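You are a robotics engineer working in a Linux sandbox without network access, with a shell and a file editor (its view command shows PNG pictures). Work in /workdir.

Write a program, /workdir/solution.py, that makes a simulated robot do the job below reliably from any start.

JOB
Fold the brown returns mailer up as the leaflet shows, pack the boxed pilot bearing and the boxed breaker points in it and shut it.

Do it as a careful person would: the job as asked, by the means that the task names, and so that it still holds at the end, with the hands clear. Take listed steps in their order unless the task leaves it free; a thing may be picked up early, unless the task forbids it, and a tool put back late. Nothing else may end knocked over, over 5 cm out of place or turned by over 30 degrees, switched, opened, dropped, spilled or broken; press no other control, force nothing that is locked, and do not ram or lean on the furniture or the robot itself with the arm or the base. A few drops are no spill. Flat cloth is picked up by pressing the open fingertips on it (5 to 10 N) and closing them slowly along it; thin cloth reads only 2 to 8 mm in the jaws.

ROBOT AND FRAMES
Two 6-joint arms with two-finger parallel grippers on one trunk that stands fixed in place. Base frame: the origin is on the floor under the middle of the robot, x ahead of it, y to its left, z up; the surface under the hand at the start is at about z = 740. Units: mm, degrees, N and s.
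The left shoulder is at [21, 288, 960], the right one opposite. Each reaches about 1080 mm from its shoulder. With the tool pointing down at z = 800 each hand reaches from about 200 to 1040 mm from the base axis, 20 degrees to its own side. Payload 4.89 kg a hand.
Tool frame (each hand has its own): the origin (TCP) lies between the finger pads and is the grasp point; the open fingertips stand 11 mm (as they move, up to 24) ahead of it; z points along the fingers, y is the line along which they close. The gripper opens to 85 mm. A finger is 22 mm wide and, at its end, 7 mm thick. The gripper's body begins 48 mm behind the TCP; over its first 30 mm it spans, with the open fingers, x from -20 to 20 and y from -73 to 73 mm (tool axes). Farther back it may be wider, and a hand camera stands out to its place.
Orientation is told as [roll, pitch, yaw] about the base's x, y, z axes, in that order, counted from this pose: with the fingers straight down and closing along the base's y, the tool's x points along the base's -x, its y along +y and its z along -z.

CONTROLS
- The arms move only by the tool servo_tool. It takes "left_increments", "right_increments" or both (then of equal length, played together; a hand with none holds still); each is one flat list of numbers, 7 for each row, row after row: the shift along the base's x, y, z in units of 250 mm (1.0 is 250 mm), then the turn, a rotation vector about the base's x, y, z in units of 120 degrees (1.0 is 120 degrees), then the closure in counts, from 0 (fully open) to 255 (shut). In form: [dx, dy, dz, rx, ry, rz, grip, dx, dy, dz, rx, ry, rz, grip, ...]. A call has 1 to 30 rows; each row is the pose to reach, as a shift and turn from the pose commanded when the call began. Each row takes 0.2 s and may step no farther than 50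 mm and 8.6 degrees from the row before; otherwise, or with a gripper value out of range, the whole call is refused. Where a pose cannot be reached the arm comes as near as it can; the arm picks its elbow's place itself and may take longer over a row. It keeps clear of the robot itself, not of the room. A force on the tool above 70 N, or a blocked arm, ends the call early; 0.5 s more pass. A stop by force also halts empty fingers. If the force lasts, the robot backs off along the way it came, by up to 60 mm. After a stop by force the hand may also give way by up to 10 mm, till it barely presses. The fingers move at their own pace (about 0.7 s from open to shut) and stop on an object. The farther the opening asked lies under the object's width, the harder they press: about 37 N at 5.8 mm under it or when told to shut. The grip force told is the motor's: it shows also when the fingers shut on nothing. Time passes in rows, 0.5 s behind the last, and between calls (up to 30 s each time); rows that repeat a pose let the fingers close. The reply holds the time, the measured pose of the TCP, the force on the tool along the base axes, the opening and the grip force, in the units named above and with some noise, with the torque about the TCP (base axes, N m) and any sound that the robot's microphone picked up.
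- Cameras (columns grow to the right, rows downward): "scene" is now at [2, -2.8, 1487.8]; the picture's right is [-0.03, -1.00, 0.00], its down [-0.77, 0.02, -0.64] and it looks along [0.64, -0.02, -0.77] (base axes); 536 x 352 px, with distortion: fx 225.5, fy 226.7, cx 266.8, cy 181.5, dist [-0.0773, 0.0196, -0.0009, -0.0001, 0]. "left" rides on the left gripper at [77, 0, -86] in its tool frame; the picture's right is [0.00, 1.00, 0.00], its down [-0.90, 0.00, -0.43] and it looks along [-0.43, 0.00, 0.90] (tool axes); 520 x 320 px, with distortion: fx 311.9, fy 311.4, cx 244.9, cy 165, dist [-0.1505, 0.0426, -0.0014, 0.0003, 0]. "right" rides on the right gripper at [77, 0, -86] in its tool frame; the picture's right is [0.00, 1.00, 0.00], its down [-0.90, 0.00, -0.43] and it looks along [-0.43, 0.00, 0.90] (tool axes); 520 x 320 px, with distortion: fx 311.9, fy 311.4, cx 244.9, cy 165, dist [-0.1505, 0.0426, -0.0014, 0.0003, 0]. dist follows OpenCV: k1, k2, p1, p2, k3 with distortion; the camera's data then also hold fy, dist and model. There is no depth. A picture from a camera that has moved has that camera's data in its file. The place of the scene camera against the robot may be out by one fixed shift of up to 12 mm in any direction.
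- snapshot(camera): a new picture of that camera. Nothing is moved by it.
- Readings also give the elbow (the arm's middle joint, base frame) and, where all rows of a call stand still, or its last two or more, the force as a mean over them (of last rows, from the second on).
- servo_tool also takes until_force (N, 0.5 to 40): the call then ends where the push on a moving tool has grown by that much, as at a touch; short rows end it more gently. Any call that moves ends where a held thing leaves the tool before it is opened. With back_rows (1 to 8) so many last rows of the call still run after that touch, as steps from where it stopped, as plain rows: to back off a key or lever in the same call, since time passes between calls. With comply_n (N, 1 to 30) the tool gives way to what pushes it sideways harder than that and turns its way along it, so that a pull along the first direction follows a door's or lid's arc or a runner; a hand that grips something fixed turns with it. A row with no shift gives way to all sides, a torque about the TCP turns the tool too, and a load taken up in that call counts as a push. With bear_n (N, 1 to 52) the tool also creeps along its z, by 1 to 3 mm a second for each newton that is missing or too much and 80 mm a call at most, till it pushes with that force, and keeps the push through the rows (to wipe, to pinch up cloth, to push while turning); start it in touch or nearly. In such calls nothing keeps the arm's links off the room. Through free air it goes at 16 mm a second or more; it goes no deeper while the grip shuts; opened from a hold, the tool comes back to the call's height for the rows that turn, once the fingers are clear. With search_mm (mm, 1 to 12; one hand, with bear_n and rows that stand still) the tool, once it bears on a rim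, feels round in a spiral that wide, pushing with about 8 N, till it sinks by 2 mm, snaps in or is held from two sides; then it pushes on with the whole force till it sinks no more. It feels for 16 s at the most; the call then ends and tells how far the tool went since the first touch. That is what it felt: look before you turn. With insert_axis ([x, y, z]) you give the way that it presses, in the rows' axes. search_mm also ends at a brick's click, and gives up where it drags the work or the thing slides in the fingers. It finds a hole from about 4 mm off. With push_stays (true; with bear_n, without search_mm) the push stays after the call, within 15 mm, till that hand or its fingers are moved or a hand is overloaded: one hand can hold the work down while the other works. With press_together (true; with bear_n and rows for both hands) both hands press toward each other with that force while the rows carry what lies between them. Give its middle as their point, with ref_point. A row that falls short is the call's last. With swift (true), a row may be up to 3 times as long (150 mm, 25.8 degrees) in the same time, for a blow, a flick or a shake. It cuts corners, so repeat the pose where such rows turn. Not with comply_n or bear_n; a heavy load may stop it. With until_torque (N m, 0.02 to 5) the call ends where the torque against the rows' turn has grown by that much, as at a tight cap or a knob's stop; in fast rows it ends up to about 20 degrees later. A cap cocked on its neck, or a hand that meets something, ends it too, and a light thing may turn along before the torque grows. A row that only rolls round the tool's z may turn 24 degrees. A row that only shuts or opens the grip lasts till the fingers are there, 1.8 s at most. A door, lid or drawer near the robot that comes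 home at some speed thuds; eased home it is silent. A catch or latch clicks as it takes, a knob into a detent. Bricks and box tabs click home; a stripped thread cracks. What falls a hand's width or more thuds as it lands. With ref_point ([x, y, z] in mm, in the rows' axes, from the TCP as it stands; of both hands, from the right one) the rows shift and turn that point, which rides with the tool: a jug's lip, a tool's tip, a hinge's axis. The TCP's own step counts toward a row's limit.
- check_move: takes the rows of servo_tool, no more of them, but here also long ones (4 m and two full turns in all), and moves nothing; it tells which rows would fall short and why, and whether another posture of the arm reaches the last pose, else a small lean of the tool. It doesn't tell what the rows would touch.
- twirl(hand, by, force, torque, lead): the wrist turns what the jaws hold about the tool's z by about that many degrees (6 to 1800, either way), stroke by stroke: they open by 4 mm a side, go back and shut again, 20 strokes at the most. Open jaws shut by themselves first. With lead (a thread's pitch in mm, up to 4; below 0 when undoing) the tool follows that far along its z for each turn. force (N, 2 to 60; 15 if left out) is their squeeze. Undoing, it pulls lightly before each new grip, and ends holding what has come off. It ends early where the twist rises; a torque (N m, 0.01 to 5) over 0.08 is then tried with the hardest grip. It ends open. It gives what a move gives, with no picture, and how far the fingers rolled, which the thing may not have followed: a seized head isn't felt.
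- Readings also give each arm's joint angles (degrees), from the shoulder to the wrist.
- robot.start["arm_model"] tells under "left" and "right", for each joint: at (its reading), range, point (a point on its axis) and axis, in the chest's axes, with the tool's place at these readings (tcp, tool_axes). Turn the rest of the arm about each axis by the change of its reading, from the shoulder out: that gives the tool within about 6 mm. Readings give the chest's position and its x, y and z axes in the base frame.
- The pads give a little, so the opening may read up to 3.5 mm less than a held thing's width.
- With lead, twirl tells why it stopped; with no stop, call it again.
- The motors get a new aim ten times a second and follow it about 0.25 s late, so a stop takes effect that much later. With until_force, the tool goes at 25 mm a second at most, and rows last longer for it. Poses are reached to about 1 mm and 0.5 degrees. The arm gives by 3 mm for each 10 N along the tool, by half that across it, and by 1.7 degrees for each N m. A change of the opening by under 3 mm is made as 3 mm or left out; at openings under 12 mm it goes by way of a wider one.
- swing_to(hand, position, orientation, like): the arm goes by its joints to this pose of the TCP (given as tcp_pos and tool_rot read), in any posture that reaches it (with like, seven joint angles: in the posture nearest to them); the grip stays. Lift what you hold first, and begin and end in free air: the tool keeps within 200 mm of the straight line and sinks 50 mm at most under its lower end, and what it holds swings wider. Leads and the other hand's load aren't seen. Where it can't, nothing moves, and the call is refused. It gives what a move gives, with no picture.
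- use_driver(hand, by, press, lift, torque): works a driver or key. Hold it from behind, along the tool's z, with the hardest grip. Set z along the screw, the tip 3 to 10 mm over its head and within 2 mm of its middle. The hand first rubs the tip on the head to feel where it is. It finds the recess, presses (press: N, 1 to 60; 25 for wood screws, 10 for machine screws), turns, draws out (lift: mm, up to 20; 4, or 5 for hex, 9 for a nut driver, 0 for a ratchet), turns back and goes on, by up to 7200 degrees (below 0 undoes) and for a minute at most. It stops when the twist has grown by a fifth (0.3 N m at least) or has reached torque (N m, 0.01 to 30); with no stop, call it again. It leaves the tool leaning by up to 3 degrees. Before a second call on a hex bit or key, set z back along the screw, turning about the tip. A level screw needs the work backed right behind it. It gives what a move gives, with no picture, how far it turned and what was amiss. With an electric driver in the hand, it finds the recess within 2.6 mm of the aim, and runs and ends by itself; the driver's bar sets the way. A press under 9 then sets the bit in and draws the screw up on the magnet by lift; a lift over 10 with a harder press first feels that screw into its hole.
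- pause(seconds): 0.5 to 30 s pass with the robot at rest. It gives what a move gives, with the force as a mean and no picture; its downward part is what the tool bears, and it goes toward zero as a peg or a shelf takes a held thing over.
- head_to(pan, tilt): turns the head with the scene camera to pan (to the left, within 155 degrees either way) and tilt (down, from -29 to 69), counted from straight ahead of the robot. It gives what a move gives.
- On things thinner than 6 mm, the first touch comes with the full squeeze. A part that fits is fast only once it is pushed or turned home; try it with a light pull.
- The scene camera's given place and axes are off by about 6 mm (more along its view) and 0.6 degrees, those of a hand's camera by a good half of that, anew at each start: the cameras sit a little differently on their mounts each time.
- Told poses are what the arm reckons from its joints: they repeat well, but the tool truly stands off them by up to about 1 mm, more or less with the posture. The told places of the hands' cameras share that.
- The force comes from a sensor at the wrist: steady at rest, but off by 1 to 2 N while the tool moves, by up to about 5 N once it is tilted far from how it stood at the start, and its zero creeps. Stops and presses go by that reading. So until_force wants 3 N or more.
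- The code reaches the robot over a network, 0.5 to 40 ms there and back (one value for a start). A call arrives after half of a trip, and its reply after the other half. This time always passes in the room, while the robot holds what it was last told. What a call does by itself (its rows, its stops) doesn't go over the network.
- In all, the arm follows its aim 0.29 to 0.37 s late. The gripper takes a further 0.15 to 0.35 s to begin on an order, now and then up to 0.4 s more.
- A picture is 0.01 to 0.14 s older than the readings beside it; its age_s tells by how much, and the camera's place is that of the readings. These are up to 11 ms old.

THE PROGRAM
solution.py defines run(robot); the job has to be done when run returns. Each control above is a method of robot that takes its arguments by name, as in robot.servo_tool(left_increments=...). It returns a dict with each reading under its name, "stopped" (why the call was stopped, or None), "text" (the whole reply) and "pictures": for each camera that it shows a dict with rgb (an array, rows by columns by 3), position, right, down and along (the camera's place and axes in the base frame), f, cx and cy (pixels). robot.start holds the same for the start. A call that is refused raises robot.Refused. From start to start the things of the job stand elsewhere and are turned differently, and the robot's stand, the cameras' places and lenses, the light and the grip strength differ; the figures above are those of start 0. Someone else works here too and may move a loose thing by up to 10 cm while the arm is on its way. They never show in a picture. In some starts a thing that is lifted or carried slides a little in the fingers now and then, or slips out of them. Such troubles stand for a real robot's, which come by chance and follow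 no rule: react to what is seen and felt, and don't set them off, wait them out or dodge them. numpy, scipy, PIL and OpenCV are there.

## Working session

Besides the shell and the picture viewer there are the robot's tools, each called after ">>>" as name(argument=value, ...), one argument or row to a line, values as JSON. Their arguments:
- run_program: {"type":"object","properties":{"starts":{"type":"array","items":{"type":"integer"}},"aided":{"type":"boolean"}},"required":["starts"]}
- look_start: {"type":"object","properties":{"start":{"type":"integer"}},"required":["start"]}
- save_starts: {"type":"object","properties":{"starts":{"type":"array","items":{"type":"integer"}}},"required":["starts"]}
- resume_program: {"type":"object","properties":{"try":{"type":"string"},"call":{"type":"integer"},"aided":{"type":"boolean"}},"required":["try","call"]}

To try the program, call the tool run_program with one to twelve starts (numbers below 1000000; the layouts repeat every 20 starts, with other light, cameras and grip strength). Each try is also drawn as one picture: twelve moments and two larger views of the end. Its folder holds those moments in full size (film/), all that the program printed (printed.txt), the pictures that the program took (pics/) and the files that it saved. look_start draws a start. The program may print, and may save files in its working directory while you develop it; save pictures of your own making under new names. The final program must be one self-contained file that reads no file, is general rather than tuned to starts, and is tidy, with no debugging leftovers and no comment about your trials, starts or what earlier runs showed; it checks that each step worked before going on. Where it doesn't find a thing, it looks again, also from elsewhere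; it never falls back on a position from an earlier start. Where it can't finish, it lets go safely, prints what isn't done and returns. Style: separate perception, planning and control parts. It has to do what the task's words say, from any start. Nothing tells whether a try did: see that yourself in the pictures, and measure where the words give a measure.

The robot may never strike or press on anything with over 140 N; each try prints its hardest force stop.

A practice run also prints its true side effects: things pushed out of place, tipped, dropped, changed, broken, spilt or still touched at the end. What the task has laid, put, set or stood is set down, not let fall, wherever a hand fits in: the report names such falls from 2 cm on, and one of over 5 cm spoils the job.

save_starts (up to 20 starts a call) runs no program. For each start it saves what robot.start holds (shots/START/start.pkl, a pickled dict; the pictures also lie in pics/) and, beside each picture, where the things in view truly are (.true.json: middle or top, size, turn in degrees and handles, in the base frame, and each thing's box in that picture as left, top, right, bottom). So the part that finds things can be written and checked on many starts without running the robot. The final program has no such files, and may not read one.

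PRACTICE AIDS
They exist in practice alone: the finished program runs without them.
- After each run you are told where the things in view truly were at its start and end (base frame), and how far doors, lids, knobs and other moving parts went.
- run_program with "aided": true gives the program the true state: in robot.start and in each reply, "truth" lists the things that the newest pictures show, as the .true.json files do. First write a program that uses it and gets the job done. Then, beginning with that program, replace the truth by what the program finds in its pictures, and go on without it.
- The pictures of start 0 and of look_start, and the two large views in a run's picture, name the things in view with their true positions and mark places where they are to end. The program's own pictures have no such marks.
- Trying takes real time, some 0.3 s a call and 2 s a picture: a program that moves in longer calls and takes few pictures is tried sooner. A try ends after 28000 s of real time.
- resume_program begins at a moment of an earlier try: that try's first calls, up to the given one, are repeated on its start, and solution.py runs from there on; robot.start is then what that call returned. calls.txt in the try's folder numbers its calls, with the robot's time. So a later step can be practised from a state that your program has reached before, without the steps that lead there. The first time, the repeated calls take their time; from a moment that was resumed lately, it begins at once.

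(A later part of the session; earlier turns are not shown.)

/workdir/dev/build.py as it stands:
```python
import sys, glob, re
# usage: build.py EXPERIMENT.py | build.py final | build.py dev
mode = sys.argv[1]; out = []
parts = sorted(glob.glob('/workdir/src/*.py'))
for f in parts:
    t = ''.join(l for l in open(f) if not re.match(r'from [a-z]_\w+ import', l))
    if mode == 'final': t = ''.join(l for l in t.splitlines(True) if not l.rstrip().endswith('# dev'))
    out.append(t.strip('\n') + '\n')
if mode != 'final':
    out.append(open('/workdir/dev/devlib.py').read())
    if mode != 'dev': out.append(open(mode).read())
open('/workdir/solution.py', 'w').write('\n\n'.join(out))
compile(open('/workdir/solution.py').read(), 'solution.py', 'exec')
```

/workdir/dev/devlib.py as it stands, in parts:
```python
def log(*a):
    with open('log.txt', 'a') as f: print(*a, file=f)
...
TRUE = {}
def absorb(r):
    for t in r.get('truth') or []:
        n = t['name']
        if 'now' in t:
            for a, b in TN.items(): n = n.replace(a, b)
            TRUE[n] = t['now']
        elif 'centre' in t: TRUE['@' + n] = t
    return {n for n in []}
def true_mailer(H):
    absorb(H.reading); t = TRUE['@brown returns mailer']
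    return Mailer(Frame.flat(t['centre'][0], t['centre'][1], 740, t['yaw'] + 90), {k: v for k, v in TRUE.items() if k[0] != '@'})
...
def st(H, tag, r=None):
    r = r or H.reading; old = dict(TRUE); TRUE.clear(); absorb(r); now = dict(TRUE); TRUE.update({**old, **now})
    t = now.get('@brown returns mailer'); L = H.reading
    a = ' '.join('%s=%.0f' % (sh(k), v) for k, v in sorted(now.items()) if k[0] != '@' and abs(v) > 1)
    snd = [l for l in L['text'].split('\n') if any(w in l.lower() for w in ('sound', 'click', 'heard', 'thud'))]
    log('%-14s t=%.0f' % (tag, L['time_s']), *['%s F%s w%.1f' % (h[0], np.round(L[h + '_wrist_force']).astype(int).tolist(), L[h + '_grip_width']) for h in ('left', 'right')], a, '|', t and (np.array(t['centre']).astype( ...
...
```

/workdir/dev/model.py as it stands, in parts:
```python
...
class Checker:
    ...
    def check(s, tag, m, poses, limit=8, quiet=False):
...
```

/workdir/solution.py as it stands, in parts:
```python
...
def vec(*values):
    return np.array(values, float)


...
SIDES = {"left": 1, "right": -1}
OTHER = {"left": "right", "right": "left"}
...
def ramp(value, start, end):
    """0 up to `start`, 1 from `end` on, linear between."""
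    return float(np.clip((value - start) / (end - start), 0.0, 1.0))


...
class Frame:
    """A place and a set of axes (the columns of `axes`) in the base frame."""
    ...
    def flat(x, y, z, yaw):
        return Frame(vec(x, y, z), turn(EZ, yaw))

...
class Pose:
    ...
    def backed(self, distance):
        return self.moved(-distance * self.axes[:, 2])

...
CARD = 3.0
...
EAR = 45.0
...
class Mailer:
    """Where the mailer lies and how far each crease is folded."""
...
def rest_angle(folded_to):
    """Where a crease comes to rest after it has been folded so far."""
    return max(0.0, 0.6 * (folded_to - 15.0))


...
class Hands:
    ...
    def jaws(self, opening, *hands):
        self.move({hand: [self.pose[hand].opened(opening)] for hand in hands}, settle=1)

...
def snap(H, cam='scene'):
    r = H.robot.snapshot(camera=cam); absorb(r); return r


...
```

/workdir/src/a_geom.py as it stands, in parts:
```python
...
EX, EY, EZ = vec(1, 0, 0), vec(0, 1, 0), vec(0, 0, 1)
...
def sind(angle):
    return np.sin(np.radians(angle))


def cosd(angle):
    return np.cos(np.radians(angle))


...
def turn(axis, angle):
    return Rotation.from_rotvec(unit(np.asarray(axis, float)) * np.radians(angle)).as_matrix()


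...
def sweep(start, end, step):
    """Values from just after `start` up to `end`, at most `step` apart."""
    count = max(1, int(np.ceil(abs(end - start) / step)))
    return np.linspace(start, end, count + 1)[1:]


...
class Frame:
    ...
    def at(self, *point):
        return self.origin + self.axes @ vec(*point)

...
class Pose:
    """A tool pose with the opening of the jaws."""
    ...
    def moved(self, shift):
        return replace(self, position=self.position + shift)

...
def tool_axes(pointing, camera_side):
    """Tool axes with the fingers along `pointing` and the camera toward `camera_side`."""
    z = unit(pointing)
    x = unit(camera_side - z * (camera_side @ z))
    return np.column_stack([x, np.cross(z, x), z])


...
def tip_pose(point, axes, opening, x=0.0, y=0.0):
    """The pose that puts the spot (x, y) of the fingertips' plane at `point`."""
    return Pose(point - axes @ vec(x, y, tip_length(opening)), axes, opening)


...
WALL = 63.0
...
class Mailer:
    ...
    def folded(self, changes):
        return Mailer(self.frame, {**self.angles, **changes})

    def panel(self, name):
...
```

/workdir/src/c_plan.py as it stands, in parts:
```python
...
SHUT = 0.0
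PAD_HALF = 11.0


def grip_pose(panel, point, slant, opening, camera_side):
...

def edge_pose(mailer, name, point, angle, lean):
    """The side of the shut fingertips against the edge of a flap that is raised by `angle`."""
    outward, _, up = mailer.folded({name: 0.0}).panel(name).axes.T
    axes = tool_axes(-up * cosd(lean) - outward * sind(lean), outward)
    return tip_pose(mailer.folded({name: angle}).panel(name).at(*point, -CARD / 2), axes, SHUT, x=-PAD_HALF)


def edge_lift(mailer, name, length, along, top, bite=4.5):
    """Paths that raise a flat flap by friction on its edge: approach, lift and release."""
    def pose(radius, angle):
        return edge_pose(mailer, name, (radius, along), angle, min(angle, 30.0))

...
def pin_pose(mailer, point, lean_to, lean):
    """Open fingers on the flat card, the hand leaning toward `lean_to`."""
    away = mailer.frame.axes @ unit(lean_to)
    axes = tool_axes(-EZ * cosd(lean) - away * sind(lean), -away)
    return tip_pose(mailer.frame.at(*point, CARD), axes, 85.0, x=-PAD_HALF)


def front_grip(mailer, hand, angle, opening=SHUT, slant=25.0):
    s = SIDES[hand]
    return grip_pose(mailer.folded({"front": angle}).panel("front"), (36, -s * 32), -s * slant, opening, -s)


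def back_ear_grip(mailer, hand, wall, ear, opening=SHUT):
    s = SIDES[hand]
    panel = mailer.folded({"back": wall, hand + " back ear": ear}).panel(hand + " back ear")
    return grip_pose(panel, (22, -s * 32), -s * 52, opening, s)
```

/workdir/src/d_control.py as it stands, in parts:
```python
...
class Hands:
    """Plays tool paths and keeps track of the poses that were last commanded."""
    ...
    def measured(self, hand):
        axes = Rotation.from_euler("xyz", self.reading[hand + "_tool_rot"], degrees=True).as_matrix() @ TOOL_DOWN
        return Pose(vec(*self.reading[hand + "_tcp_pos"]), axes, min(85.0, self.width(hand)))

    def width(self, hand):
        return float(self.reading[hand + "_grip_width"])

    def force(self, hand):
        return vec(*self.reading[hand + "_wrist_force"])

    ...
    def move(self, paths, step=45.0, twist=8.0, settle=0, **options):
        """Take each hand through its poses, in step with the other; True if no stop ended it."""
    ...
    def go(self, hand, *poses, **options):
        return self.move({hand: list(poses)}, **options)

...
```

>>> run_program(
  starts=[0],
  aided=true,
)

```text
start 0: the program ran to its end; ended at 65 s after 29 calls; force stops 0; side effects: none; picture: runs/015_start0/film.png
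truly, at the start (base frame, mm): brown returns mailer middle [596.0, -83.0, 741.0], turned -93.0 degrees; boxed pilot bearing middle [669.0, 228.0, 749.0], turned -128.0 degrees; brown returns mailer inside top [600.0, -83.0, 743.0], turned -93.0 degrees; boxed breaker points middle [590.0, -372.0, 749.0], turned -87.0 degrees; brown returns mailer left inner wall middle [606.0, 106.0, 741.0], turned to -0.0 degrees (shut 90.0, open 0.0); brown returns mailer left wall top middle [604.0, 72.0, 741.0], turned to -0.0 degrees (shut 90.0, open 0.0); brown returns mailer left front ear middle [520.0, 29.0, 741.0], turned to -0.0 degrees (shut 90.0, open 0.0); brown returns mailer left outer wall middle [602.0, 37.0, 741.0], turned to -0.0 degrees (shut 90.0, open 0.0); brown returns mailer right inner wall middle [586.0, -271.0, 741.0], turned to -0.0 degrees (shut 90.0, open 0.0); brown returns mailer right wall top middle [587.0, -237.0, 741.0], turned to -0.0 degrees (shut 90.0, open 0.0); brown returns mailer left back ear middle [683.0, 20.0, 741.0], turned to 0.0 degrees (shut 90.0, open 0.0); brown returns mailer right outer wall middle [589.0, -202.0, 741.0], turned to -0.0 degrees (shut 90.0, open 0.0); brown returns mailer front wall middle [513.0, -78.0, 741.0], turned to 0.0 degrees (shut 90.0, open 0.0); brown returns mailer right back ear middle [671.0, -194.0, 741.0], turned to 0.0 degrees (shut 90.0, open 0.0); brown returns mailer right front ear middle [508.0, -186.0, 741.0], turned to -0.0 degrees (shut 90.0, open 0.0); brown returns mailer left lid wing middle [765.0, 9.0, 741.0], turned to 0.0 degrees (shut 90.0, open 0.0)
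truly, at the end (base frame, mm): brown returns mailer middle [601.0, -92.0, 742.0], turned -92.0 degrees; boxed pilot bearing middle [669.0, 228.0, 749.0], turned -128.0 degrees; brown returns mailer inside top [605.0, -92.0, 743.0], turned -92.0 degrees; boxed breaker points middle [590.0, -372.0, 749.0], turned -87.0 degrees; brown returns mailer left inner wall middle [607.0, 97.0, 742.0], turned to 0.0 degrees (shut 90.0, open 0.0); brown returns mailer left wall top middle [606.0, 63.0, 742.0], turned to -0.0 degrees (shut 90.0, open 0.0); brown returns mailer left outer wall middle [605.0, 28.0, 742.0], turned to 0.0 degrees (shut 90.0, open 0.0); brown returns mailer left front ear middle [523.0, 19.0, 742.0], turned to 0.0 degrees (shut 90.0, open 0.0); brown returns mailer left back ear middle [686.0, 13.0, 742.0], turned to 0.0 degrees (shut 90.0, open 0.0); brown returns mailer front wall middle [518.0, -89.0, 742.0], turned to 0.5 degrees (shut 90.0, open 0.0); brown returns mailer right inner wall middle [594.0, -280.0, 742.0], turned to -0.0 degrees (shut 90.0, open 0.0); brown returns mailer left lid wing middle [768.0, 3.0, 742.0], turned to 0.0 degrees (shut 90.0, open 0.0); brown returns mailer back wall middle [684.0, -94.0, 742.0], turned to -0.0 degrees (shut 90.0, open 0.0); brown returns mailer right wall top middle [595.0, -246.0, 742.0], turned to -0.0 degrees (shut 90.0, open 0.0); brown returns mailer right front ear middle [515.0, -196.0, 742.0], turned to 0.0 degrees (shut 90.0, open 0.0); brown returns mailer right outer wall middle [596.0, -211.0, 742.0], turned to 0.0 degrees (shut 90.0, open 0.0)
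truly, parts that move: brown returns mailer left inner wall turns from 90 (shut) to 0 (open) degrees: -0 at the start, -0 to -0 on the way, 0 at the end; brown returns mailer left wall top turns from 90 (shut) to 0 (open) degrees: -0 at the start, -0 to -0 on the way, -0 at the end; brown returns mailer left front ear turns from 90 (shut) to 0 (open) degrees: -0 at the start, -0 to -0 on the way, 0 at the end; brown returns mailer left outer wall turns from 90 (shut) to 0 (open) degrees: -0 at the start, -0 to 0.4 on the way, 0 at the end; brown returns mailer right inner wall turns from 90 (shut) to 0 (open) degrees: -0 at the start, -0 to -0 on the way, -0 at the end; brown returns mailer right wall top turns from 90 (shut) to 0 (open) degrees: -0 at the start, -0 to -0 on the way, -0 at the end; brown returns mailer left back ear turns from 90 (shut) to 0 (open) degrees: 0 at the start, 0 to 0 on the way, 0 at the end; brown returns mailer right outer wall turns from 90 (shut) to 0 (open) degrees: -0 at the start, -0 to 0.2 on the way, 0 at the end
```

```bash
cd /workdir; cut -c1-250 runs/015_start0/log.txt
```

```text
  !! stopped in row 6 (left hand): the force on the tool changed by as much as was asked; the commanded pose now lies on the row's line, as far along as the tool got [] ['time_s: 4.8', 'left_tcp_pos: [586.5, -72.6, 757.2]', 'left_tool_rot: [-0.1, 25.
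touch          t=5 l F[0, -1, 1] w85.1 r F[0, 0, 1] w0.0  | ([596, -83, 741], -3.0, 0) 
[ 0.24866087 -0.12462913 -0.4921025 ]
time_s: 4.8
left_tcp_pos: [586.5, -72.6, 757.2]
left_tool_rot: [-0.1, 25.0, -2.8]
left_wrist_force: [0.3, -0.7, 1.2]
left_torque: [0.06, 0.06, -0.04]
left_grip_width: 85.1
left_grip_force: 0.1
left_joint angles: [28.7, 55.9, 0.0, 62.0, 95.1, 79.3, 23.8]
left_elbow: [365.0, 244.8, 1197.9]
right_tcp_pos: [461.8, -108.4, 804.0]
right_tool_rot: [-0.1, 0.0, -2.9]
right_wrist_force: [0.3, -0.4, 0.6]
right_torque: [0.06, 0.06, 0.0]
right_grip_width: 0.0
right_grip_force: 29.7
right_joint angles: [22.6, 20.9, 0.0, 121.6, 142.5, 90.1, 25.5]
right_elbow: [197.0, -355.0, 1357.2]
left joints allow a turn about the tool's z of: [190.0, -150.0]
chest position: [-0.1, 0.1, 960.0]
chest axes: [[1.0, 0.0, 0.0], [0.0, 1.0, 0.0], [0.0, 0.0, 1.0]]
head pan, tilt: [-1.8, 50.4]
stopped in row 6 (left hand): the force on the tool changed by as much as was asked; the commanded pose now lies on the row's line, as far along as the tool got
press          t=6 l F[-6, 3, 24] w85.7 r F[0, 0, 0] w0.0  | ([596, -83, 741], -3.0, 0) 
lifted         t=10 l F[0, 0, 22] w86.0 r F[-1, 0, 1] w0.0  | ([598, -83, 741], -2.0, 0) 
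released       t=12 l F[0, 0, 22] w86.0 r F[0, 0, 1] w0.0  | ([598, -83, 741], -2.0, 0) 
pre            t=16 l F[0, 0, 0] w85.1 r F[0, -1, 2] w34.4  | ([599, -83, 741], -2.0, 0) 
grip           t=20 l F[0, 0, 0] w85.1 r F[0, -1, 1] w0.0  | ([599, -83, 741], -2.0, 0) 
up             t=21 l F[0, 0, 0] w85.1 r F[0, -1, 0] w0.0  | ([599, -83, 741], -2.0, 0) 
carried        t=24 l F[0, 0, 0] w85.1 r F[0, -1, 0] w0.0  | ([599, -83, 741], -2.0, 0) 
over           t=26 l F[0, 0, 0] w85.1 r F[0, -2, -3] w0.0  | ([599, -83, 741], -2.0, 0) 
hold           t=28 l F[0, 0, 0] w85.1 r F[0, -2, 0] w0.0  | ([599, -83, 741], -2.0, 0) 
beside         t=33 l F[0, 0, 0] w0.0 r F[0, -2, 0] w0.0  | ([599, -83, 741], -2.0, 0) 
lifted         t=37 l F[-1, 0, 0] w0.0 r F[0, -2, 0] w0.0  | ([601, -92, 742], -2.0, 0) 
released       t=39 l F[0, 0, 0] w0.0 r F[1, -1, 0] w0.0  | ([601, -92, 742], -2.0, 0) 
pre            t=43 l F[0, -1, -1] w40.3 r F[0, -1, 0] w0.0  | ([601, -92, 742], -2.0, 0) 
grip           t=47 l F[0, -1, -1] w0.0 r F[0, 0, 0] w0.0  | ([601, -92, 742], -2.0, 0) 
wall up        t=51 l F[0, 0, 0] w0.0 r F[0, -1, 0] w0.0  | ([601, -92, 742], -2.0, 0) 
let go         t=56 l F[0, 0, 0] w0.0 r F[0, -1, 1] w30.1  | ([601, -92, 742], -2.0, 0) 
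over           t=59 l F[-1, 1, 0] w0.0 r F[0, 0, 0] w30.1  | ([601, -92, 742], -2.0, 0) 
back           t=62 l F[-1, 0, 0] w0.0 r F[0, 0, 1] w30.1  | ([601, -92, 742], -2.0, 0) 
free           t=65 l F[-1, 0, -1] w30.1 r F[0, 0, 0] w30.1  | ([601, -92, 742], -2.0, 0) 
free           t=65 l F[-1, 0, -1] w30.1 r F[0, 0, 0] w30.1  | ([601, -92, 742], -2.0, 0) 
```

```bash
cd /workdir; cat > dev/e3.py <<'E'
def run(robot):
    H = Hands(robot); m = true_mailer(H)
    pin = pin_pose(m, (-5, 10), EX, 25)
    app, lift = edge_lift(m, 'front', WALL, 32, 88)
    H.move({'left': [pin.moved(120 * EZ), pin.moved(8 * EZ)], 'right': [app[0].moved(80 * EZ), app[0]]})
    H.move({'left': [pin.moved(-14 * EZ)], 'right': [app[1]]}, step=8, settle=1); st(H, 'press')
    def attempt(dz, bite, lean, top=14, hold=0, dwell=2):
        m = true_mailer(H)
        P = lambda r, a, l=0: edge_pose(m, 'front', (r, 32), a, l).moved(dz * EZ)
        H.go('right', P(WALL + 7, 0).moved(4 * EZ), P(WALL + 6, 0), P(WALL - bite, 0), step=5, settle=dwell)
        f0 = H.force('right'); z0 = H.measured('right').position - H.pose['right'].position
        H.go('right', *[P(WALL - bite, a, a * lean) for a in sweep(0, top, 3.5)], settle=1); absorb(H.reading)
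        out = [TRUE['front']]; f1 = H.force('right')
        for k in range(hold):
            H.reading = robot.pause(seconds=3); absorb(H.reading); out.append(TRUE['front'])
        log('dz', dz, 'bite', bite, 'lean', lean, 'F0', f0.round(1), 'dev', z0.round(1), 'F1', f1.round(1), 'front', out, 'back', TRUE['back'] if 'back' in TRUE else None, TRUE['@brown returns mailer']['centre'], TRUE['@brown returns mailer']['yaw'], H.force('left').round())
        H.go('right', P(WALL + 10, top), P(WALL + 10, 4))
    attempt(0, 4, 0, hold=3)
    attempt(0, 4, 1, hold=3)
    attempt(0, 2, 0, hold=1)
    attempt(0, 2, 1, hold=1)
    attempt(-1.5, 4, 0, hold=1)
    attempt(1.0, 4, 0, hold=1)
    attempt(2.0, 4, 0, hold=1)
    attempt(0, 1, 0, hold=1)
    attempt(0, 7, 0, hold=1)
    attempt(-1.5, 7, 1, hold=1)
E
python3 dev/build.py dev/e3.py
```

```text
(no output)
```

>>> run_program(
  starts=[0],
  aided=true,
)

```text
start 0: the program ran to its end; ended at 103 s after 46 calls; force stops 0; side effects: return box is still touched; picture: runs/016_start0/film.png
truly, at the start (base frame, mm): brown returns mailer middle [596.0, -83.0, 741.0], turned -93.0 degrees; boxed pilot bearing middle [669.0, 228.0, 749.0], turned -128.0 degrees; brown returns mailer inside top [600.0, -83.0, 743.0], turned -93.0 degrees; boxed breaker points middle [590.0, -372.0, 749.0], turned -87.0 degrees; brown returns mailer left inner wall middle [606.0, 106.0, 741.0], turned to -0.0 degrees (shut 90.0, open 0.0); brown returns mailer left wall top middle [604.0, 72.0, 741.0], turned to -0.0 degrees (shut 90.0, open 0.0); brown returns mailer left front ear middle [520.0, 29.0, 741.0], turned to -0.0 degrees (shut 90.0, open 0.0); brown returns mailer left outer wall middle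 [602.0, 37.0, 741.0], turned to -0.0 degrees (shut 90.0, open 0.0); brown returns mailer right inner wall middle [586.0, -271.0, 741.0], turned to -0.0 degrees (shut 90.0, open 0.0); brown returns mailer right wall top middle [587.0, -237.0, 741.0], turned to -0.0 degrees (shut 90.0, open 0.0); brown returns mailer left back ear middle [683.0, 20.0, 741.0], turned to 0.0 degrees (shut 90.0, open 0.0); brown returns mailer right outer wall middle [589.0, -202.0, 741.0], turned to -0.0 degrees (shut 90.0, open 0.0); brown returns mailer front wall middle [513.0, -78.0, 741.0], turned to 0.0 degrees (shut 90.0, open 0.0); brown returns mailer right back ear middle [671.0, -194.0, 741.0], turned to 0.0 degrees (shut 90.0, open 0.0); brown returns mailer right front ear middle [508.0, -186.0, 741.0], turned to -0.0 degrees (shut 90.0, open 0.0); brown returns mailer left lid wing middle [765.0, 9.0, 741.0], turned to 0.0 degrees (shut 90.0, open 0.0)
truly, at the end (base frame, mm): brown returns mailer middle [603.0, -83.0, 741.0], turned -91.0 degrees; boxed pilot bearing middle [669.0, 228.0, 749.0], turned -128.0 degrees; brown returns mailer inside top [607.0, -83.0, 743.0], turned -91.0 degrees; brown returns mailer front wall middle [520.0, -82.0, 741.0], turned to 0.0 degrees (shut 90.0, open 0.0); brown returns mailer back wall middle [686.0, -85.0, 742.0], turned to 0.0 degrees (shut 90.0, open 0.0); brown returns mailer right front ear middle [519.0, -189.0, 742.0], turned to 0.3 degrees (shut 90.0, open 0.0); brown returns mailer left outer wall middle [605.0, 37.0, 742.0], turned to 0.3 degrees (shut 90.0, open 0.0); brown returns mailer left front ear middle [523.0, 26.0, 742.0], turned to 0.1 degrees (shut 90.0, open 0.0); brown returns mailer right outer wall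 middle [600.0, -203.0, 742.0], turned to 0.4 degrees (shut 90.0, open 0.0); brown returns mailer left back ear middle [686.0, 23.0, 742.0], turned to 0.1 degrees (shut 90.0, open 0.0); brown returns mailer left wall top middle [606.0, 72.0, 742.0], turned to -0.1 degrees (shut 90.0, open 0.0); brown returns mailer right back ear middle [682.0, -192.0, 742.0], turned to 0.2 degrees (shut 90.0, open 0.0); brown returns mailer right wall top middle [600.0, -238.0, 742.0], turned to -0.0 degrees (shut 90.0, open 0.0); brown returns mailer lid middle [767.0, -87.0, 742.0], turned to -0.1 degrees (shut 90.0, open 0.0); brown returns mailer left inner wall middle [607.0, 105.0, 742.0], turned to -0.0 degrees (shut 90.0, open 0.0); brown returns mailer left lid wing middle [769.0, 13.0, 742.0], turned to 0.0 degrees (shut 90.0, open 0.0)
truly, parts that move: brown returns mailer left inner wall turns from 90 (shut) to 0 (open) degrees: -0 at the start, -0 to -0 on the way, -0 at the end; brown returns mailer left wall top turns from 90 (shut) to 0 (open) degrees: -0 at the start, -0.1 to -0 on the way, -0.1 at the end; brown returns mailer left front ear turns from 90 (shut) to 0 (open) degrees: -0 at the start, -0 to 0.1 on the way, 0.1 at the end; brown returns mailer left outer wall turns from 90 (shut) to 0 (open) degrees: -0 at the start, -0 to 0.3 on the way, 0.3 at the end; brown returns mailer right inner wall turns from 90 (shut) to 0 (open) degrees: -0 at the start, -0 to -0 on the way, -0 at the end; brown returns mailer right wall top turns from 90 (shut) to 0 (open) degrees: -0 at the start, -0 to -0 on the way, -0 at the end; brown returns mailer left back ear turns from 90 (shut) to 0 (open) degrees: 0 at the start, 0 to 0.1 on the way, 0.1 at the end; brown returns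 mailer right outer wall turns from 90 (shut) to 0 (open) degrees: -0 at the start, -0 to 0.6 on the way, 0.4 at the end
```

```bash
cd /workdir; cut -c1-250 runs/016_start0/log.txt
```

```text
press          t=5 l F[-8, 4, 32] w85.7 r F[0, 0, 1] w0.0  | ([596, -83, 741], -3.0, 0) 
dz 0 bite 4 lean 0 F0 [-6.6 -2.   1.5] dev [-3.3 -0.2 -0.2] F1 [ 0.2  0.2 -0.1] front [0.3, 0.3, 0.3, 0.3] back 0.0 [597.0, -83.0, 741.0] -93.0 [-4.  1. 30.]
dz 0 bite 4 lean 1 F0 [-7.2  0.1  1.2] dev [-3.5  0.2 -0.4] F1 [-7.8 -0.1 -0.7] front [11.6, 11.6, 11.6, 11.6] back 0.0 [598.0, -83.0, 741.0] -93.0 [-1.  0. 29.]
dz 0 bite 2 lean 0 F0 [-4.1  0.6  0.8] dev [-1.4 -0.2  0.3] F1 [-0.2  0.  -0.2] front [1.1, 1.1] back 0.0 [598.0, -83.0, 741.0] -93.0 [-1.  0. 29.]
dz 0 bite 2 lean 1 F0 [-2.9  0.1 -0.5] dev [-1.4  0.4  0.1] F1 [-0.6 -0.4  0.8] front [0.5, 0.5] back 0.0 [598.0, -83.0, 741.0] -93.0 [-1.  0. 29.]
dz -1.5 bite 4 lean 0 F0 [-8.1 -0.2  5.1] dev [-3.4 -0.3  1.3] F1 [ 0.  -0.3 -0.5] front [0.0, 0.0] back 0.0 [598.0, -83.0, 741.0] -93.0 [-1.  0. 29.]
dz 1.0 bite 4 lean 0 F0 [-7.9  0.1  2. ] dev [-3.2  0.4 -0.1] F1 [-0.1 -0.2 -0.3] front [0.3, 0.3] back 0.0 [599.0, -83.0, 741.0] -93.0 [-0.  0. 29.]
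dz 2.0 bite 4 lean 0 F0 [-9.5 -0.3  1. ] dev [-4.   0.3 -0.5] F1 [-0.7 -0.1  0.2] front [0.9, 0.9] back 0.0 [599.0, -83.0, 741.0] -93.0 [-0.  0. 29.]
dz 0 bite 1 lean 0 F0 [-1.9  0.2 -0.1] dev [-1.1  0.1  0.3] F1 [-0.3 -0.4 -0.2] front [0.7, 0.7] back 0.0 [599.0, -83.0, 741.0] -93.0 [-0.  0. 29.]
dz 0 bite 7 lean 0 F0 [-13.6  -1.4   2.4] dev [-5.  -0.  -0.2] F1 [-12.5  -0.1  -0.6] front [11.6, 11.7] back 0.1 [601.0, -83.0, 741.0] -92.0 [ 3. -0. 27.]
dz -1.5 bite 7 lean 1 F0 [-18.7  -0.4   7.4] dev [-6.4 -0.2  1.3] F1 [-13.7  -1.8  -0.2] front [10.0, 10.1] back 0.0 [603.0, -83.0, 741.0] -91.0 [ 7.  0. 26.]
```

```bash
cd /workdir; cat > dev/e3.py <<'E'
def run(robot):
    H = Hands(robot); m = true_mailer(H)
    pin = pin_pose(m, (0, 10), EX, 30)
    app, lift = edge_lift(m, 'front', WALL, 32, 88)
    H.move({'left': [pin.moved(120 * EZ), pin.moved(8 * EZ)], 'right': [app[0].moved(80 * EZ), app[0]]})
    H.move({'left': [pin.moved(-16 * EZ)], 'right': [app[1]]}, step=8, settle=1); st(H, 'press')
    def inner(m, r, a, lean, w=60):
        outward, along, up = m.panel('floor').axes.T * [[-1], [-1], [1]]
        axes = tool_axes(-up * cosd(lean) - outward * sind(lean), along)
        far = np.sign(axes[:, 1] @ outward) * w / 2
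        return tip_pose(m.folded({'front': a}).panel('front').at(r, 45, -1.5), axes, w, y=far)
    def attempt(kind, bite, lean, angles, step=3.5, lean0=0, yaw=0):
        m = true_mailer(H)
        if kind == 'x':
            def P(r, a):
                p = edge_pose(m, 'front', (r, 32), a, lean0 + a * lean)
                return Pose(p.position, turn(EZ, yaw) @ p.axes, 0)
        else: P = lambda r, a: inner(m, r, a, lean0 + a * lean)
        H.go('right', P(WALL + 9, 0).moved(20 * EZ))
        H.go('right', P(WALL + 7, 0).moved(4 * EZ), P(WALL + 6, 0), P(WALL - bite, 0), step=5, settle=2)
        log(kind, 'bite', bite, 'lean', lean0, lean, 'yaw', yaw, 'step', step, 'F0', H.force('right').round(1), (H.measured('right').position - H.pose['right'].position).round(1), H.width('right'))
        a0 = 0; z0 = H.measured('right').position[2]
        for a1 in angles:
            H.go('right', *[P(WALL - bite, a) for a in sweep(a0, a1, step)], settle=1); absorb(H.reading); a0 = a1
            log('     cmd', a1, 'dz %.1f' % (H.measured('right').position[2] - z0), 'front', TRUE['front'], 'F', H.force('right').round(1))
            if a1 > 3 and TRUE['front'] < 1.2: break
        H.go('right', P(WALL + 10, a0), P(WALL + 10, 4))
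    attempt('x', 4, 0, [1, 2, 3, 4, 6, 8, 11, 14], 1)
    attempt('x', 4, 0, [14], 0.7)
    attempt('x', 4, 0, [14], 14)
    attempt('x', 4, 0, [14], lean0=-4)
    attempt('x', 4, 0, [14], lean0=2)
    attempt('x', 4, 0, [14], yaw=15)
    attempt('y', 4, 0, [2, 4, 8, 14], 1, lean0=4)
    attempt('y', 4, 0, [14], lean0=4)
    attempt('y', 4, 1, [14], lean0=4)
    attempt('y', 7, 0, [14], lean0=4)
    attempt('y', 2, 0, [14], lean0=4)
E
python3 dev/build.py dev/e3.py
```

```text
(no output)
```

>>> run_program(
  starts=[0],
  aided=true,
)

```text
start 0: the program ran to its end; ended at 89 s after 54 calls; force stops 0; side effects: return box is still touched; picture: runs/017_start0/film.png
truly, at the start (base frame, mm): brown returns mailer middle [596.0, -83.0, 741.0], turned -93.0 degrees; boxed pilot bearing middle [669.0, 228.0, 749.0], turned -128.0 degrees; brown returns mailer inside top [600.0, -83.0, 743.0], turned -93.0 degrees; boxed breaker points middle [590.0, -372.0, 749.0], turned -87.0 degrees; brown returns mailer left inner wall middle [606.0, 106.0, 741.0], turned to -0.0 degrees (shut 90.0, open 0.0); brown returns mailer left wall top middle [604.0, 72.0, 741.0], turned to -0.0 degrees (shut 90.0, open 0.0); brown returns mailer left front ear middle [520.0, 29.0, 741.0], turned to -0.0 degrees (shut 90.0, open 0.0); brown returns mailer left outer wall middle [602.0, 37.0, 741.0], turned to -0.0 degrees (shut 90.0, open 0.0); brown returns mailer right inner wall middle [586.0, -271.0, 741.0], turned to -0.0 degrees (shut 90.0, open 0.0); brown returns mailer right wall top middle [587.0, -237.0, 741.0], turned to -0.0 degrees (shut 90.0, open 0.0); brown returns mailer left back ear middle [683.0, 20.0, 741.0], turned to 0.0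 degrees (shut 90.0, open 0.0); brown returns mailer right outer wall middle [589.0, -202.0, 741.0], turned to -0.0 degrees (shut 90.0, open 0.0); brown returns mailer front wall middle [513.0, -78.0, 741.0], turned to 0.0 degrees (shut 90.0, open 0.0); brown returns mailer right back ear middle [671.0, -194.0, 741.0], turned to 0.0 degrees (shut 90.0, open 0.0); brown returns mailer right front ear middle [508.0, -186.0, 741.0], turned to -0.0 degrees (shut 90.0, open 0.0); brown returns mailer left lid wing middle [765.0, 9.0, 741.0], turned to 0.0 degrees (shut 90.0, open 0.0)
truly, at the end (base frame, mm): brown returns mailer middle [601.0, -84.0, 741.0], turned -92.0 degrees; boxed pilot bearing middle [669.0, 228.0, 749.0], turned -128.0 degrees; brown returns mailer inside top [605.0, -84.0, 743.0], turned -92.0 degrees; brown returns mailer front wall middle [518.0, -81.0, 741.0], turned to 0.0 degrees (shut 90.0, open 0.0); brown returns mailer right front ear middle [516.0, -188.0, 742.0], turned to 0.2 degrees (shut 90.0, open 0.0); brown returns mailer back wall middle [684.0, -86.0, 742.0], turned to 0.1 degrees (shut 90.0, open 0.0); brown returns mailer left outer wall middle [605.0, 36.0, 742.0], turned to 0.5 degrees (shut 90.0, open 0.0); brown returns mailer right outer wall middle [597.0, -204.0, 742.0], turned to 0.4 degrees (shut 90.0, open 0.0); brown returns mailer left front ear middle [523.0, 27.0, 742.0], turned to 0.0 degrees (shut 90.0, open 0.0); brown returns mailer left back ear middle [686.0, 21.0, 742.0], turned to 0.0 degrees (shut 90.0, open 0.0); brown returns mailer right back ear middle [679.0, -194.0, 742.0], turned to 0.2 degrees (shut 90.0, open 0.0); brown returns mailer left wall top middle [606.0, 71.0, 742.0], turned to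 -0.0 degrees (shut 90.0, open 0.0); brown returns mailer right wall top middle [596.0, -238.0, 742.0], turned to -0.1 degrees (shut 90.0, open 0.0); brown returns mailer lid middle [765.0, -89.0, 742.0], turned to -0.1 degrees (shut 90.0, open 0.0); brown returns mailer right inner wall middle [595.0, -272.0, 742.0], turned to -0.0 degrees (shut 90.0, open 0.0); brown returns mailer left inner wall middle [607.0, 105.0, 742.0], turned to -0.0 degrees (shut 90.0, open 0.0)
truly, parts that move: brown returns mailer left inner wall turns from 90 (shut) to 0 (open) degrees: -0 at the start, -0 to -0 on the way, -0 at the end; brown returns mailer left wall top turns from 90 (shut) to 0 (open) degrees: -0 at the start, -0 to -0 on the way, -0 at the end; brown returns mailer left front ear turns from 90 (shut) to 0 (open) degrees: -0 at the start, -0 to -0 on the way, 0 at the end; brown returns mailer left outer wall turns from 90 (shut) to 0 (open) degrees: -0 at the start, -0 to 0.6 on the way, 0.5 at the end; brown returns mailer right inner wall turns from 90 (shut) to 0 (open) degrees: -0 at the start, -0 to -0 on the way, -0 at the end; brown returns mailer right wall top turns from 90 (shut) to 0 (open) degrees: -0 at the start, -0.1 to -0 on the way, -0.1 at the end; brown returns mailer left back ear turns from 90 (shut) to 0 (open) degrees: 0 at the start, 0 to 0 on the way, 0 at the end; brown returns mailer right outer wall turns from 90 (shut) to 0 (open) degrees: -0 at the start, -0 to 0.5 on the way, 0.4 at the end
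```

```bash
cd /workdir; cut -c1-250 runs/017_start0/log.txt
```

```text
press          t=6 l F[-10, 5, 38] w85.7 r F[0, 0, 1] w0.0  | ([596, -83, 741], -3.0, 0) 
x bite 4 lean 0 0 yaw 0 step 1 F0 [-6.8 -2.2  0.9] [-2.1 -0.4 -0.2] 0.0
     cmd 1 dz 0.4 front 0.4 F [-6.8 -0.7 -0.8]
     cmd 2 dz 0.7 front 0.8 F [-6.4 -0.7 -1. ]
     cmd 3 dz 1.9 front 2.0 F [-6.4 -0.9 -1.3]
     cmd 4 dz 3.7 front 3.4 F [-3.9 -0.3 -1.8]
     cmd 6 dz 5.0 front 4.7 F [-6.8 -1.3 -0.9]
     cmd 8 dz 8.5 front 0.7 F [-0.3 -0.6  0.3]
x bite 4 lean 0 0 yaw 0 step 0.7 F0 [-9.4 -0.8  1.4] [-3.5  0.5 -0.5] 0.0
     cmd 14 dz 12.6 front 12.0 F [-8.1 -0.8 -2.6]
x bite 4 lean 0 0 yaw 0 step 14 F0 [-12.8  -1.4   3.1] [-4.4  0.  -0. ] 0.0
     cmd 14 dz 12.7 front 11.8 F [-9.8 -0.3 -2. ]
x bite 4 lean -4 0 yaw 0 step 3.5 F0 [-12.1  -0.2   2.4] [-3.7  0.2 -0.1] 0.0
     cmd 14 dz 12.7 front 11.8 F [-9.7 -0.1 -1.7]
x bite 4 lean 2 0 yaw 0 step 3.5 F0 [-10.6   2.2   3.5] [-3.3  0.2  0.5] 0.0
     cmd 14 dz 11.9 front 11.0 F [-10.1   1.1  -1.1]
x bite 4 lean 0 0 yaw 15 step 3.5 F0 [-13.1   0.2   2.9] [-4.4 -0.1 -0. ] 0.0
     cmd 14 dz 12.5 front 11.7 F [-11.5   0.2  -0.9]
y bite 4 lean 4 0 yaw 0 step 1 F0 [-9.   0.3  2.4] [-2.9 -0.2 -0.5] 61.2
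     cmd 2 dz 1.2 front 1.2 F [-10.    0.1   0.6]
     cmd 4 dz 3.3 front 3.0 F [-10.2   0.4  -0.1]
     cmd 8 dz 7.2 front 6.6 F [-10.1   0.6  -0.9]
     cmd 14 dz 13.4 front 12.2 F [-7.1  0.7 -1.6]
y bite 4 lean 4 0 yaw 0 step 3.5 F0 [-8.8 -0.4  0.4] [-3.1 -0.3 -0.3] 61.2
     cmd 14 dz 12.7 front 11.8 F [-8.4 -0.3 -0.9]
y bite 4 lean 4 1 yaw 0 step 3.5 F0 [-9.5 -0.1  3. ] [-2.5  0.3 -0.7] 61.2
     cmd 14 dz 20.0 front 11.9 F [-7.1 -0.3 -0.5]
y bite 7 lean 4 0 yaw 0 step 3.5 F0 [-14.4  -0.5   1.6] [-4.6 -0.1 -0.8] 61.9
     cmd 14 dz 12.9 front 11.8 F [-13.2   0.3   0.2]
y bite 2 lean 4 0 yaw 0 step 3.5 F0 [-5.8  0.   0.4] [-1.4 -0.3  0. ] 60.8
     cmd 14 dz 13.4 front 11.8 F [-4.9 -0.3 -1.8]
```

```bash
cd /workdir
python3 - <<'E'
import re
s=open('src/c_plan.py').read()
a=s.index('def edge_pose'); b=s.index('def front_grip')
s=s[:a]+'''def edge_pose(mailer, name, point, angle, camera_side):
    """The far pad of the open jaws against the edge of a flap that is raised by `angle`."""
    outward, along, up = mailer.folded({name: 0.0}).panel(name).axes.T
    lean = 4.0 + 0.5 * angle
    axes = tool_axes(-up * cosd(lean) - outward * sind(lean), camera_side * along)
    far = np.sign(axes[:, 1] @ outward) * LIFT_OPENING / 2
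    return tip_pose(mailer.folded({name: angle}).panel(name).at(*point, -CARD / 2), axes, LIFT_OPENING, y=far)


@dataclass(frozen=True)
class EdgeLift:
    """Raising a flat flap by the friction of one pad on its edge."""

    beside: Pose
    bite: list
    lift: list
    release: list


def edge_lift(mailer, name, length, along, camera_side, top, bite):
    def pose(radius, angle):
        return edge_pose(mailer, name, (radius, along), angle, camera_side)

    rest = rest_angle(top)
    return EdgeLift(
        beside=pose(length + 8, 0).moved(5 * EZ),
        bite=[pose(length + 7, 0), pose(length - bite, 0).moved(-0.3 * EZ)],
        lift=[pose(length - bite, angle) for angle in sweep(0, top, 5)],
        release=[pose(length - bite * ramp(a, rest, top), a) for a in sweep(top, rest, 8)] + [pose(length + 8, rest)],
    )


def pin_pose(mailer, hand, point):
    """Open fingers on the flat card, one behind the other, the hand leaning to its own side."""
    away = SIDES[hand] * mailer.frame.axes[:, 1]
    axes = tool_axes(-EZ * cosd(22) - away * sind(22), away)
    return tip_pose(mailer.frame.at(*point, CARD), axes, 85.0, x=PAD_HALF)


'''+s[b:]
s=s.replace("PAD_HALF = 11.0\n","PAD_HALF = 11.0\nLIFT_OPENING = 60.0\n")
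open('src/c_plan.py','w').write(s)
E
cat > dev/c1.py <<'E'
from model import *
from c_plan import *
for x,y,yaw in ((596,-83,-3),(492,24,-18),(626,7,-57),(680,132,39),(690,-28,30),(687,-89,-51),(616,-164,-31),(626,154,17),(509,32,16)):
    m = Mailer(Frame.flat(x, y, 740, yaw)); C = Checker(); h='right' if yaw>=-5 else 'left'; s=SIDES[h]
    pin = pin_pose(m, OTHER[h], (5, -s*20)); print(x,y,yaw)
    for a in (0,40,80): C.check('  scoop %d' % a, m.folded({'front': a}), {OTHER[h]: pin, h: edge_pose(m, 'front', (59, -s*30), a, -s)},limit=-1)
    C.check('  grip', m.folded({'front': 46}), {h: front_grip(m,h,46,40)},limit=-1)
E
cd dev; python3 c1.py; cd ..
cat > dev/e2.py <<'E'
def run(robot):
    H = Hands(robot); m = true_mailer(H)
    pin = pin_pose(m, 'left', (5, 20))
    E = edge_lift(m, 'front', WALL, 30, 1, 80, 4.5)
    H.move({'left': [pin.moved(120 * EZ), pin.moved(8 * EZ)], 'right': [E.beside.moved(100 * EZ), E.beside.moved(20 * EZ)]})
    H.move({'left': [pin.moved(-15 * EZ)], 'right': [E.beside]}, step=8); st(H, 'press')
    H.go('right', *E.bite, step=6, settle=1); st(H, 'bite')
    H.go('right', *E.lift, step=9); st(H, 'lifted')
    H.go('right', *E.release, step=12); st(H, 'released')
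    g = front_grip(m, 'right', 46, 40)
    away = Pose(vec(560, 330, 950), pin.axes, 85)
    H.move({'left': [pin.moved(30 * EZ), away], 'right': [H.pose['right'].backed(8), g.backed(45)]}); st(H, 'pre')
    H.go('right', g, step=12); H.jaws(SHUT, 'right'); st(H, 'grip')
    if H.width('right') < 1: return
    H.go('right', *[front_grip(m, 'right', a) for a in sweep(46, 90, 7)]); st(H, 'up')
    m = Mailer(Frame.flat(520, -50, 740, 0))
    H.go('right', front_grip(m, 'right', 90), step=12, twist=4); st(H, 'carried')
    H.go('right', *[front_grip(m, 'right', a) for a in sweep(90, 140, 6)], settle=1); st(H, 'over')
    H.go('right', *[front_grip(m, 'right', a) for a in sweep(140, 90, 7)]); st(H, 'hold')
    m = m.folded({'front': 90})
    E = edge_lift(m, 'left back ear', EAR, -25, 1, 75, 6)
    H.go('left', E.beside.moved(100 * EZ), E.beside.moved(20 * EZ)); H.go('left', E.beside, step=8); st(H, 'beside')
    H.go('left', *E.bite, step=6, settle=1); st(H, 'bite')
    H.go('left', *E.lift, step=9); st(H, 'lifted')
    H.go('left', *E.release, step=12); st(H, 'released')
    g = back_ear_grip(m, 'left', 0, 52, 40)
    H.go('left', H.pose['left'].backed(15), g.backed(45)); st(H, 'pre')
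    H.go('left', g.backed(15), back_ear_grip(m, 'left', 0, 56, 26).backed(6), back_ear_grip(m, 'left', 0, 60, 10), step=8); H.jaws(SHUT, 'left'); st(H, 'grip')
    if H.width('left') < 1: return
    H.go('left', *[back_ear_grip(m, 'left', a, 60 * (1 - ramp(a, 10, 90))) for a in sweep(0, 96, 6)]); st(H, 'wall up')
    H.go('right', front_grip(m, 'right', 80)); H.jaws(30, 'right'); H.go('right', H.pose['right'].backed(60), Pose(vec(480, -380, 930), H.pose['right'].axes, 30)); st(H, 'let go')
    H.go('left', *[back_ear_grip(m, 'left', a, 0) for a in sweep(96, 138, 5)], settle=1); st(H, 'over')
    snap(H)
    H.go('left', *[back_ear_grip(m, 'left', a, 25 * ramp(a, 100, 74)) for a in sweep(138, 74, 6)]); st(H, 'back')
    H.jaws(30, 'left'); H.go('left', H.pose['left'].backed(60)); st(H, 'free'); st(H, 'free', snap(H))
E
python3 dev/build.py dev/e2.py
```

```text
596 -83 -3
  scoop 0 l q=[25, 45, 93, 147, 70, -67] | r q=[21, 30, 118, 152, 92, -66] | HANDS 18
  scoop 40 l q=[25, 45, 93, 147, 70, -67] | r q=[25, 26, 127, 174, 101, -64] | HANDS 29
  scoop 80 l q=[25, 45, 93, 147, 70, -67] | r q=[28, 33, 130, 202, 111, -67] | HANDS 31
  grip r q=[13, 46, 141, 235, 77, -78]
492 24 -18
  scoop 0 r q=[26, 35, 119, 170, 74, -44] | l q=[28, 26, 127, 156, 91, -80] | HANDS 18
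  scoop 40 r q=[26, 35, 119, 170, 74, -44] | l q=[30, 22, 137, 182, 95, -79] | HANDS 29
  scoop 80 r q=[26, 35, 119, 170, 74, -44] | l q=[32, 30, 140, 214, 99, -80] | HANDS 31
  grip l q=[11, 47, 150, 238, 60, -96]
626 7 -57
  scoop 0 r q=[24, 42, 105, 169, 87, -8] | l q=[18, 37, 103, 143, 87, -129] | HANDS 18
  scoop 40 r q=[24, 42, 105, 169, 87, -8] | l q=[13, 31, 114, 163, 73, -132] | HANDS 29
  scoop 80 r q=[24, 42, 105, 169, 87, -8] | l q=[9, 35, 119, 187, 59, -129] | HANDS 31
  grip l q=[0, 39, 113, 150, 41, -158]
680 132 39
  scoop 0 l q=[7, 40, 108, 164, 75, -42] | r q=[29, 48, 81, 133, 89, -100] | HANDS 18
  scoop 40 l q=[7, 40, 108, 164, 75, -42] | r q=[28, 42, 96, 161, 86, -100] | HANDS 29
  scoop 80 l q=[7, 40, 108, 164, 75, -42] | r q=[27, 44, 101, 189, 82, -99] | HANDS 31
  grip r q=[16, 49, 105, 186, 50, -112]
690 -28 30
  scoop 0 l q=[20, 48, 91, 156, 76, -38] | r q=[17, 39, 99, 142, 89, -103] | HANDS 18
  scoop 40 l q=[20, 48, 91, 156, 76, -38] | r q=[16, 34, 112, 169, 84, -103] | HANDS 29
  scoop 80 l q=[20, 48, 91, 156, 76, -38] | r q=[14, 38, 117, 198, 79, -101] | HANDS 31
  grip r q=[1, 43, 120, 191, 48, -118]
687 -89 -51
  scoop 0 r q=[13, 42, 105, 167, 80, -25] | l q=[24, 47, 84, 134, 88, -117] | HANDS 18
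  scoop 40 r q=[13, 42, 105, 167, 80, -25] | l q=[21, 40, 98, 159, 78, -118] | HANDS 29
  scoop 80 r q=[13, 42, 105, 167, 80, -25] | l q=[19, 43, 103, 186, 68, -114] | HANDS 31
  grip l q=[9, 47, 101, 164, 43, -135]
616 -164 -31
  scoop 0 r q=[3, 35, 119, 166, 72, -54] | l q=[35, 45, 87, 136, 90, -86] | HANDS 18
  scoop 40 r q=[3, 35, 119, 166, 72, -54] | l q=[36, 39, 100, 164, 92, -86] | HANDS 29
  scoop 80 r q=[3, 35, 119, 166, 72, -54] | l q=[36, 43, 105, 192, 94, -86] | HANDS 31
  grip l q=[24, 48, 113, 202, 60, -96]
626 154 17
  scoop 0 l q=[3, 36, 113, 157, 69, -68] | r q=[36, 45, 87, 136, 91, -71] | HANDS 18
  scoop 40 l q=[3, 36, 113, 157, 69, -68] | r q=[38, 40, 99, 161, 99, -70] | HANDS 29
  scoop 80 l q=[3, 36, 113, 157, 69, -68] | r q=[40, 44, 103, 188, 106, -73] | HANDS 31
  grip r q=[29, 49, 114, 210, 74, -81]
509 32 16
  scoop 0 l q=[19, 33, 122, 168, 72, -53] | r q=[33, 30, 118, 152, 91, -73] | HANDS 18
  scoop 40 l q=[19, 33, 122, 168, 72, -53] | r q=[36, 26, 128, 176, 98, -72] | HANDS 29
  scoop 80 l q=[19, 33, 122, 168, 72, -53] | r q=[38, 33, 131, 205, 105, -74] | HANDS 31
  grip r q=[22, 45, 141, 232, 69, -86]
```

>>> run_program(
  starts=[0],
  aided=true,
)

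```text
start 0: the program ran to its end; ended at 21 s after 8 calls; force stops 0; side effects: none; picture: runs/018_start0/film.png
truly, at the start (base frame, mm): brown returns mailer middle [596.0, -83.0, 741.0], turned -93.0 degrees; boxed pilot bearing middle [669.0, 228.0, 749.0], turned -128.0 degrees; brown returns mailer inside top [600.0, -83.0, 743.0], turned -93.0 degrees; boxed breaker points middle [590.0, -372.0, 749.0], turned -87.0 degrees; brown returns mailer left inner wall middle [606.0, 106.0, 741.0], turned to -0.0 degrees (shut 90.0, open 0.0); brown returns mailer left wall top middle [604.0, 72.0, 741.0], turned to -0.0 degrees (shut 90.0, open 0.0); brown returns mailer left front ear middle [520.0, 29.0, 741.0], turned to -0.0 degrees (shut 90.0, open 0.0); brown returns mailer left outer wall middle [602.0, 37.0, 741.0], turned to -0.0 degrees (shut 90.0, open 0.0); brown returns mailer right inner wall middle [586.0, -271.0, 741.0], turned to -0.0 degrees (shut 90.0, open 0.0); brown returns mailer right wall top middle [587.0, -237.0, 741.0], turned to -0.0 degrees (shut 90.0, open 0.0); brown returns mailer left back ear middle [683.0, 20.0, 741.0], turned to 0.0 degrees (shut 90.0, open 0.0); brown returns mailer right outer wall middle [589.0, -202.0, 741.0], turned to -0.0 degrees (shut 90.0, open 0.0); brown returns mailer front wall middle [513.0, -78.0, 741.0], turned to 0.0 degrees (shut 90.0, open 0.0); brown returns mailer right back ear middle [671.0, -194.0, 741.0], turned to 0.0 degrees (shut 90.0, open 0.0); brown returns mailer right front ear middle [508.0, -186.0, 741.0], turned to -0.0 degrees (shut 90.0, open 0.0); brown returns mailer left lid wing middle [765.0, 9.0, 741.0], turned to 0.0 degrees (shut 90.0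, open 0.0)
truly, at the end (base frame, mm): brown returns mailer middle [596.0, -83.0, 742.0], turned -93.0 degrees; boxed pilot bearing middle [669.0, 228.0, 749.0], turned -128.0 degrees; brown returns mailer inside top [600.0, -83.0, 743.0], turned -93.0 degrees; boxed breaker points middle [590.0, -372.0, 749.0], turned -87.0 degrees; brown returns mailer front wall middle [513.0, -78.0, 742.0], turned to 0.0 degrees (shut 90.0, open 0.0); brown returns mailer right front ear middle [509.0, -186.0, 742.0], turned to 0.0 degrees (shut 90.0, open 0.0); brown returns mailer right outer wall middle [589.0, -203.0, 742.0], turned to 0.0 degrees (shut 90.0, open 0.0); brown returns mailer right wall top middle [588.0, -237.0, 742.0], turned to -0.0 degrees (shut 90.0, open 0.0); brown returns mailer left front ear middle [520.0, 29.0, 742.0], turned to 0.0 degrees (shut 90.0, open 0.0); brown returns mailer right inner wall middle [586.0, -271.0, 742.0], turned to -0.0 degrees (shut 90.0, open 0.0); brown returns mailer back wall middle [679.0, -87.0, 742.0], turned to 0.0 degrees (shut 90.0, open 0.0); brown returns mailer right back ear middle [672.0, -194.0, 742.0], turned to 0.0 degrees (shut 90.0, open 0.0); brown returns mailer left outer wall middle [602.0, 37.0, 742.0], turned to 0.0 degrees (shut 90.0, open 0.0); brown returns mailer left wall top middle [604.0, 72.0, 742.0], turned to -0.0 degrees (shut 90.0, open 0.0); brown returns mailer left back ear middle [683.0, 20.0, 742.0], turned to 0.0 degrees (shut 90.0, open 0.0); brown returns mailer left inner wall middle [606.0, 106.0, 742.0], turned to -0.0 degrees (shut 90.0, open 0.0)
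truly, parts that move: brown returns mailer left inner wall turns from 90 (shut) to 0 (open) degrees: -0 at the start, -0 to -0 on the way, -0 at the end; brown returns mailer left wall top turns from 90 (shut) to 0 (open) degrees: -0 at the start, -0 to -0 on the way, -0 at the end; brown returns mailer left front ear turns from 90 (shut) to 0 (open) degrees: -0 at the start, -0 to -0 on the way, 0 at the end; brown returns mailer left outer wall turns from 90 (shut) to 0 (open) degrees: -0 at the start, -0 to -0 on the way, 0 at the end; brown returns mailer right inner wall turns from 90 (shut) to 0 (open) degrees: -0 at the start, -0 to -0 on the way, -0 at the end; brown returns mailer right wall top turns from 90 (shut) to 0 (open) degrees: -0 at the start, -0 to -0 on the way, -0 at the end; brown returns mailer left back ear turns from 90 (shut) to 0 (open) degrees: 0 at the start, 0 to 0 on the way, 0 at the end; brown returns mailer right outer wall turns from 90 (shut) to 0 (open) degrees: -0 at the start, -0 to -0 on the way, 0 at the end
```

```bash
cd /workdir; cut -c1-250 runs/018_start0/log.txt
```

```text
press          t=5 l F[-6, 3, 30] w85.7 r F[0, -1, 1] w60.5  | ([596, -83, 741], -3.0, 0) 
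bite           t=6 l F[-5, 2, 29] w85.7 r F[-4, 0, 6] w61.2  | ([596, -83, 741], -3.0, 0) 
lifted         t=11 l F[-5, 2, 29] w85.7 r F[-2, 1, 1] w60.5  | ([596, -83, 741], -3.0, 0) 
released       t=14 l F[-5, 2, 29] w85.7 r F[-1, 1, 1] w60.5  | ([596, -83, 741], -3.0, 0) 
pre            t=16 l F[0, 0, -1] w85.1 r F[-1, 0, 2] w40.3  | ([596, -83, 742], -3.0, 0) 
grip           t=20 l F[0, 0, 0] w85.1 r F[0, 0, 1] w0.0  | ([596, -83, 742], -3.0, 0) 
```

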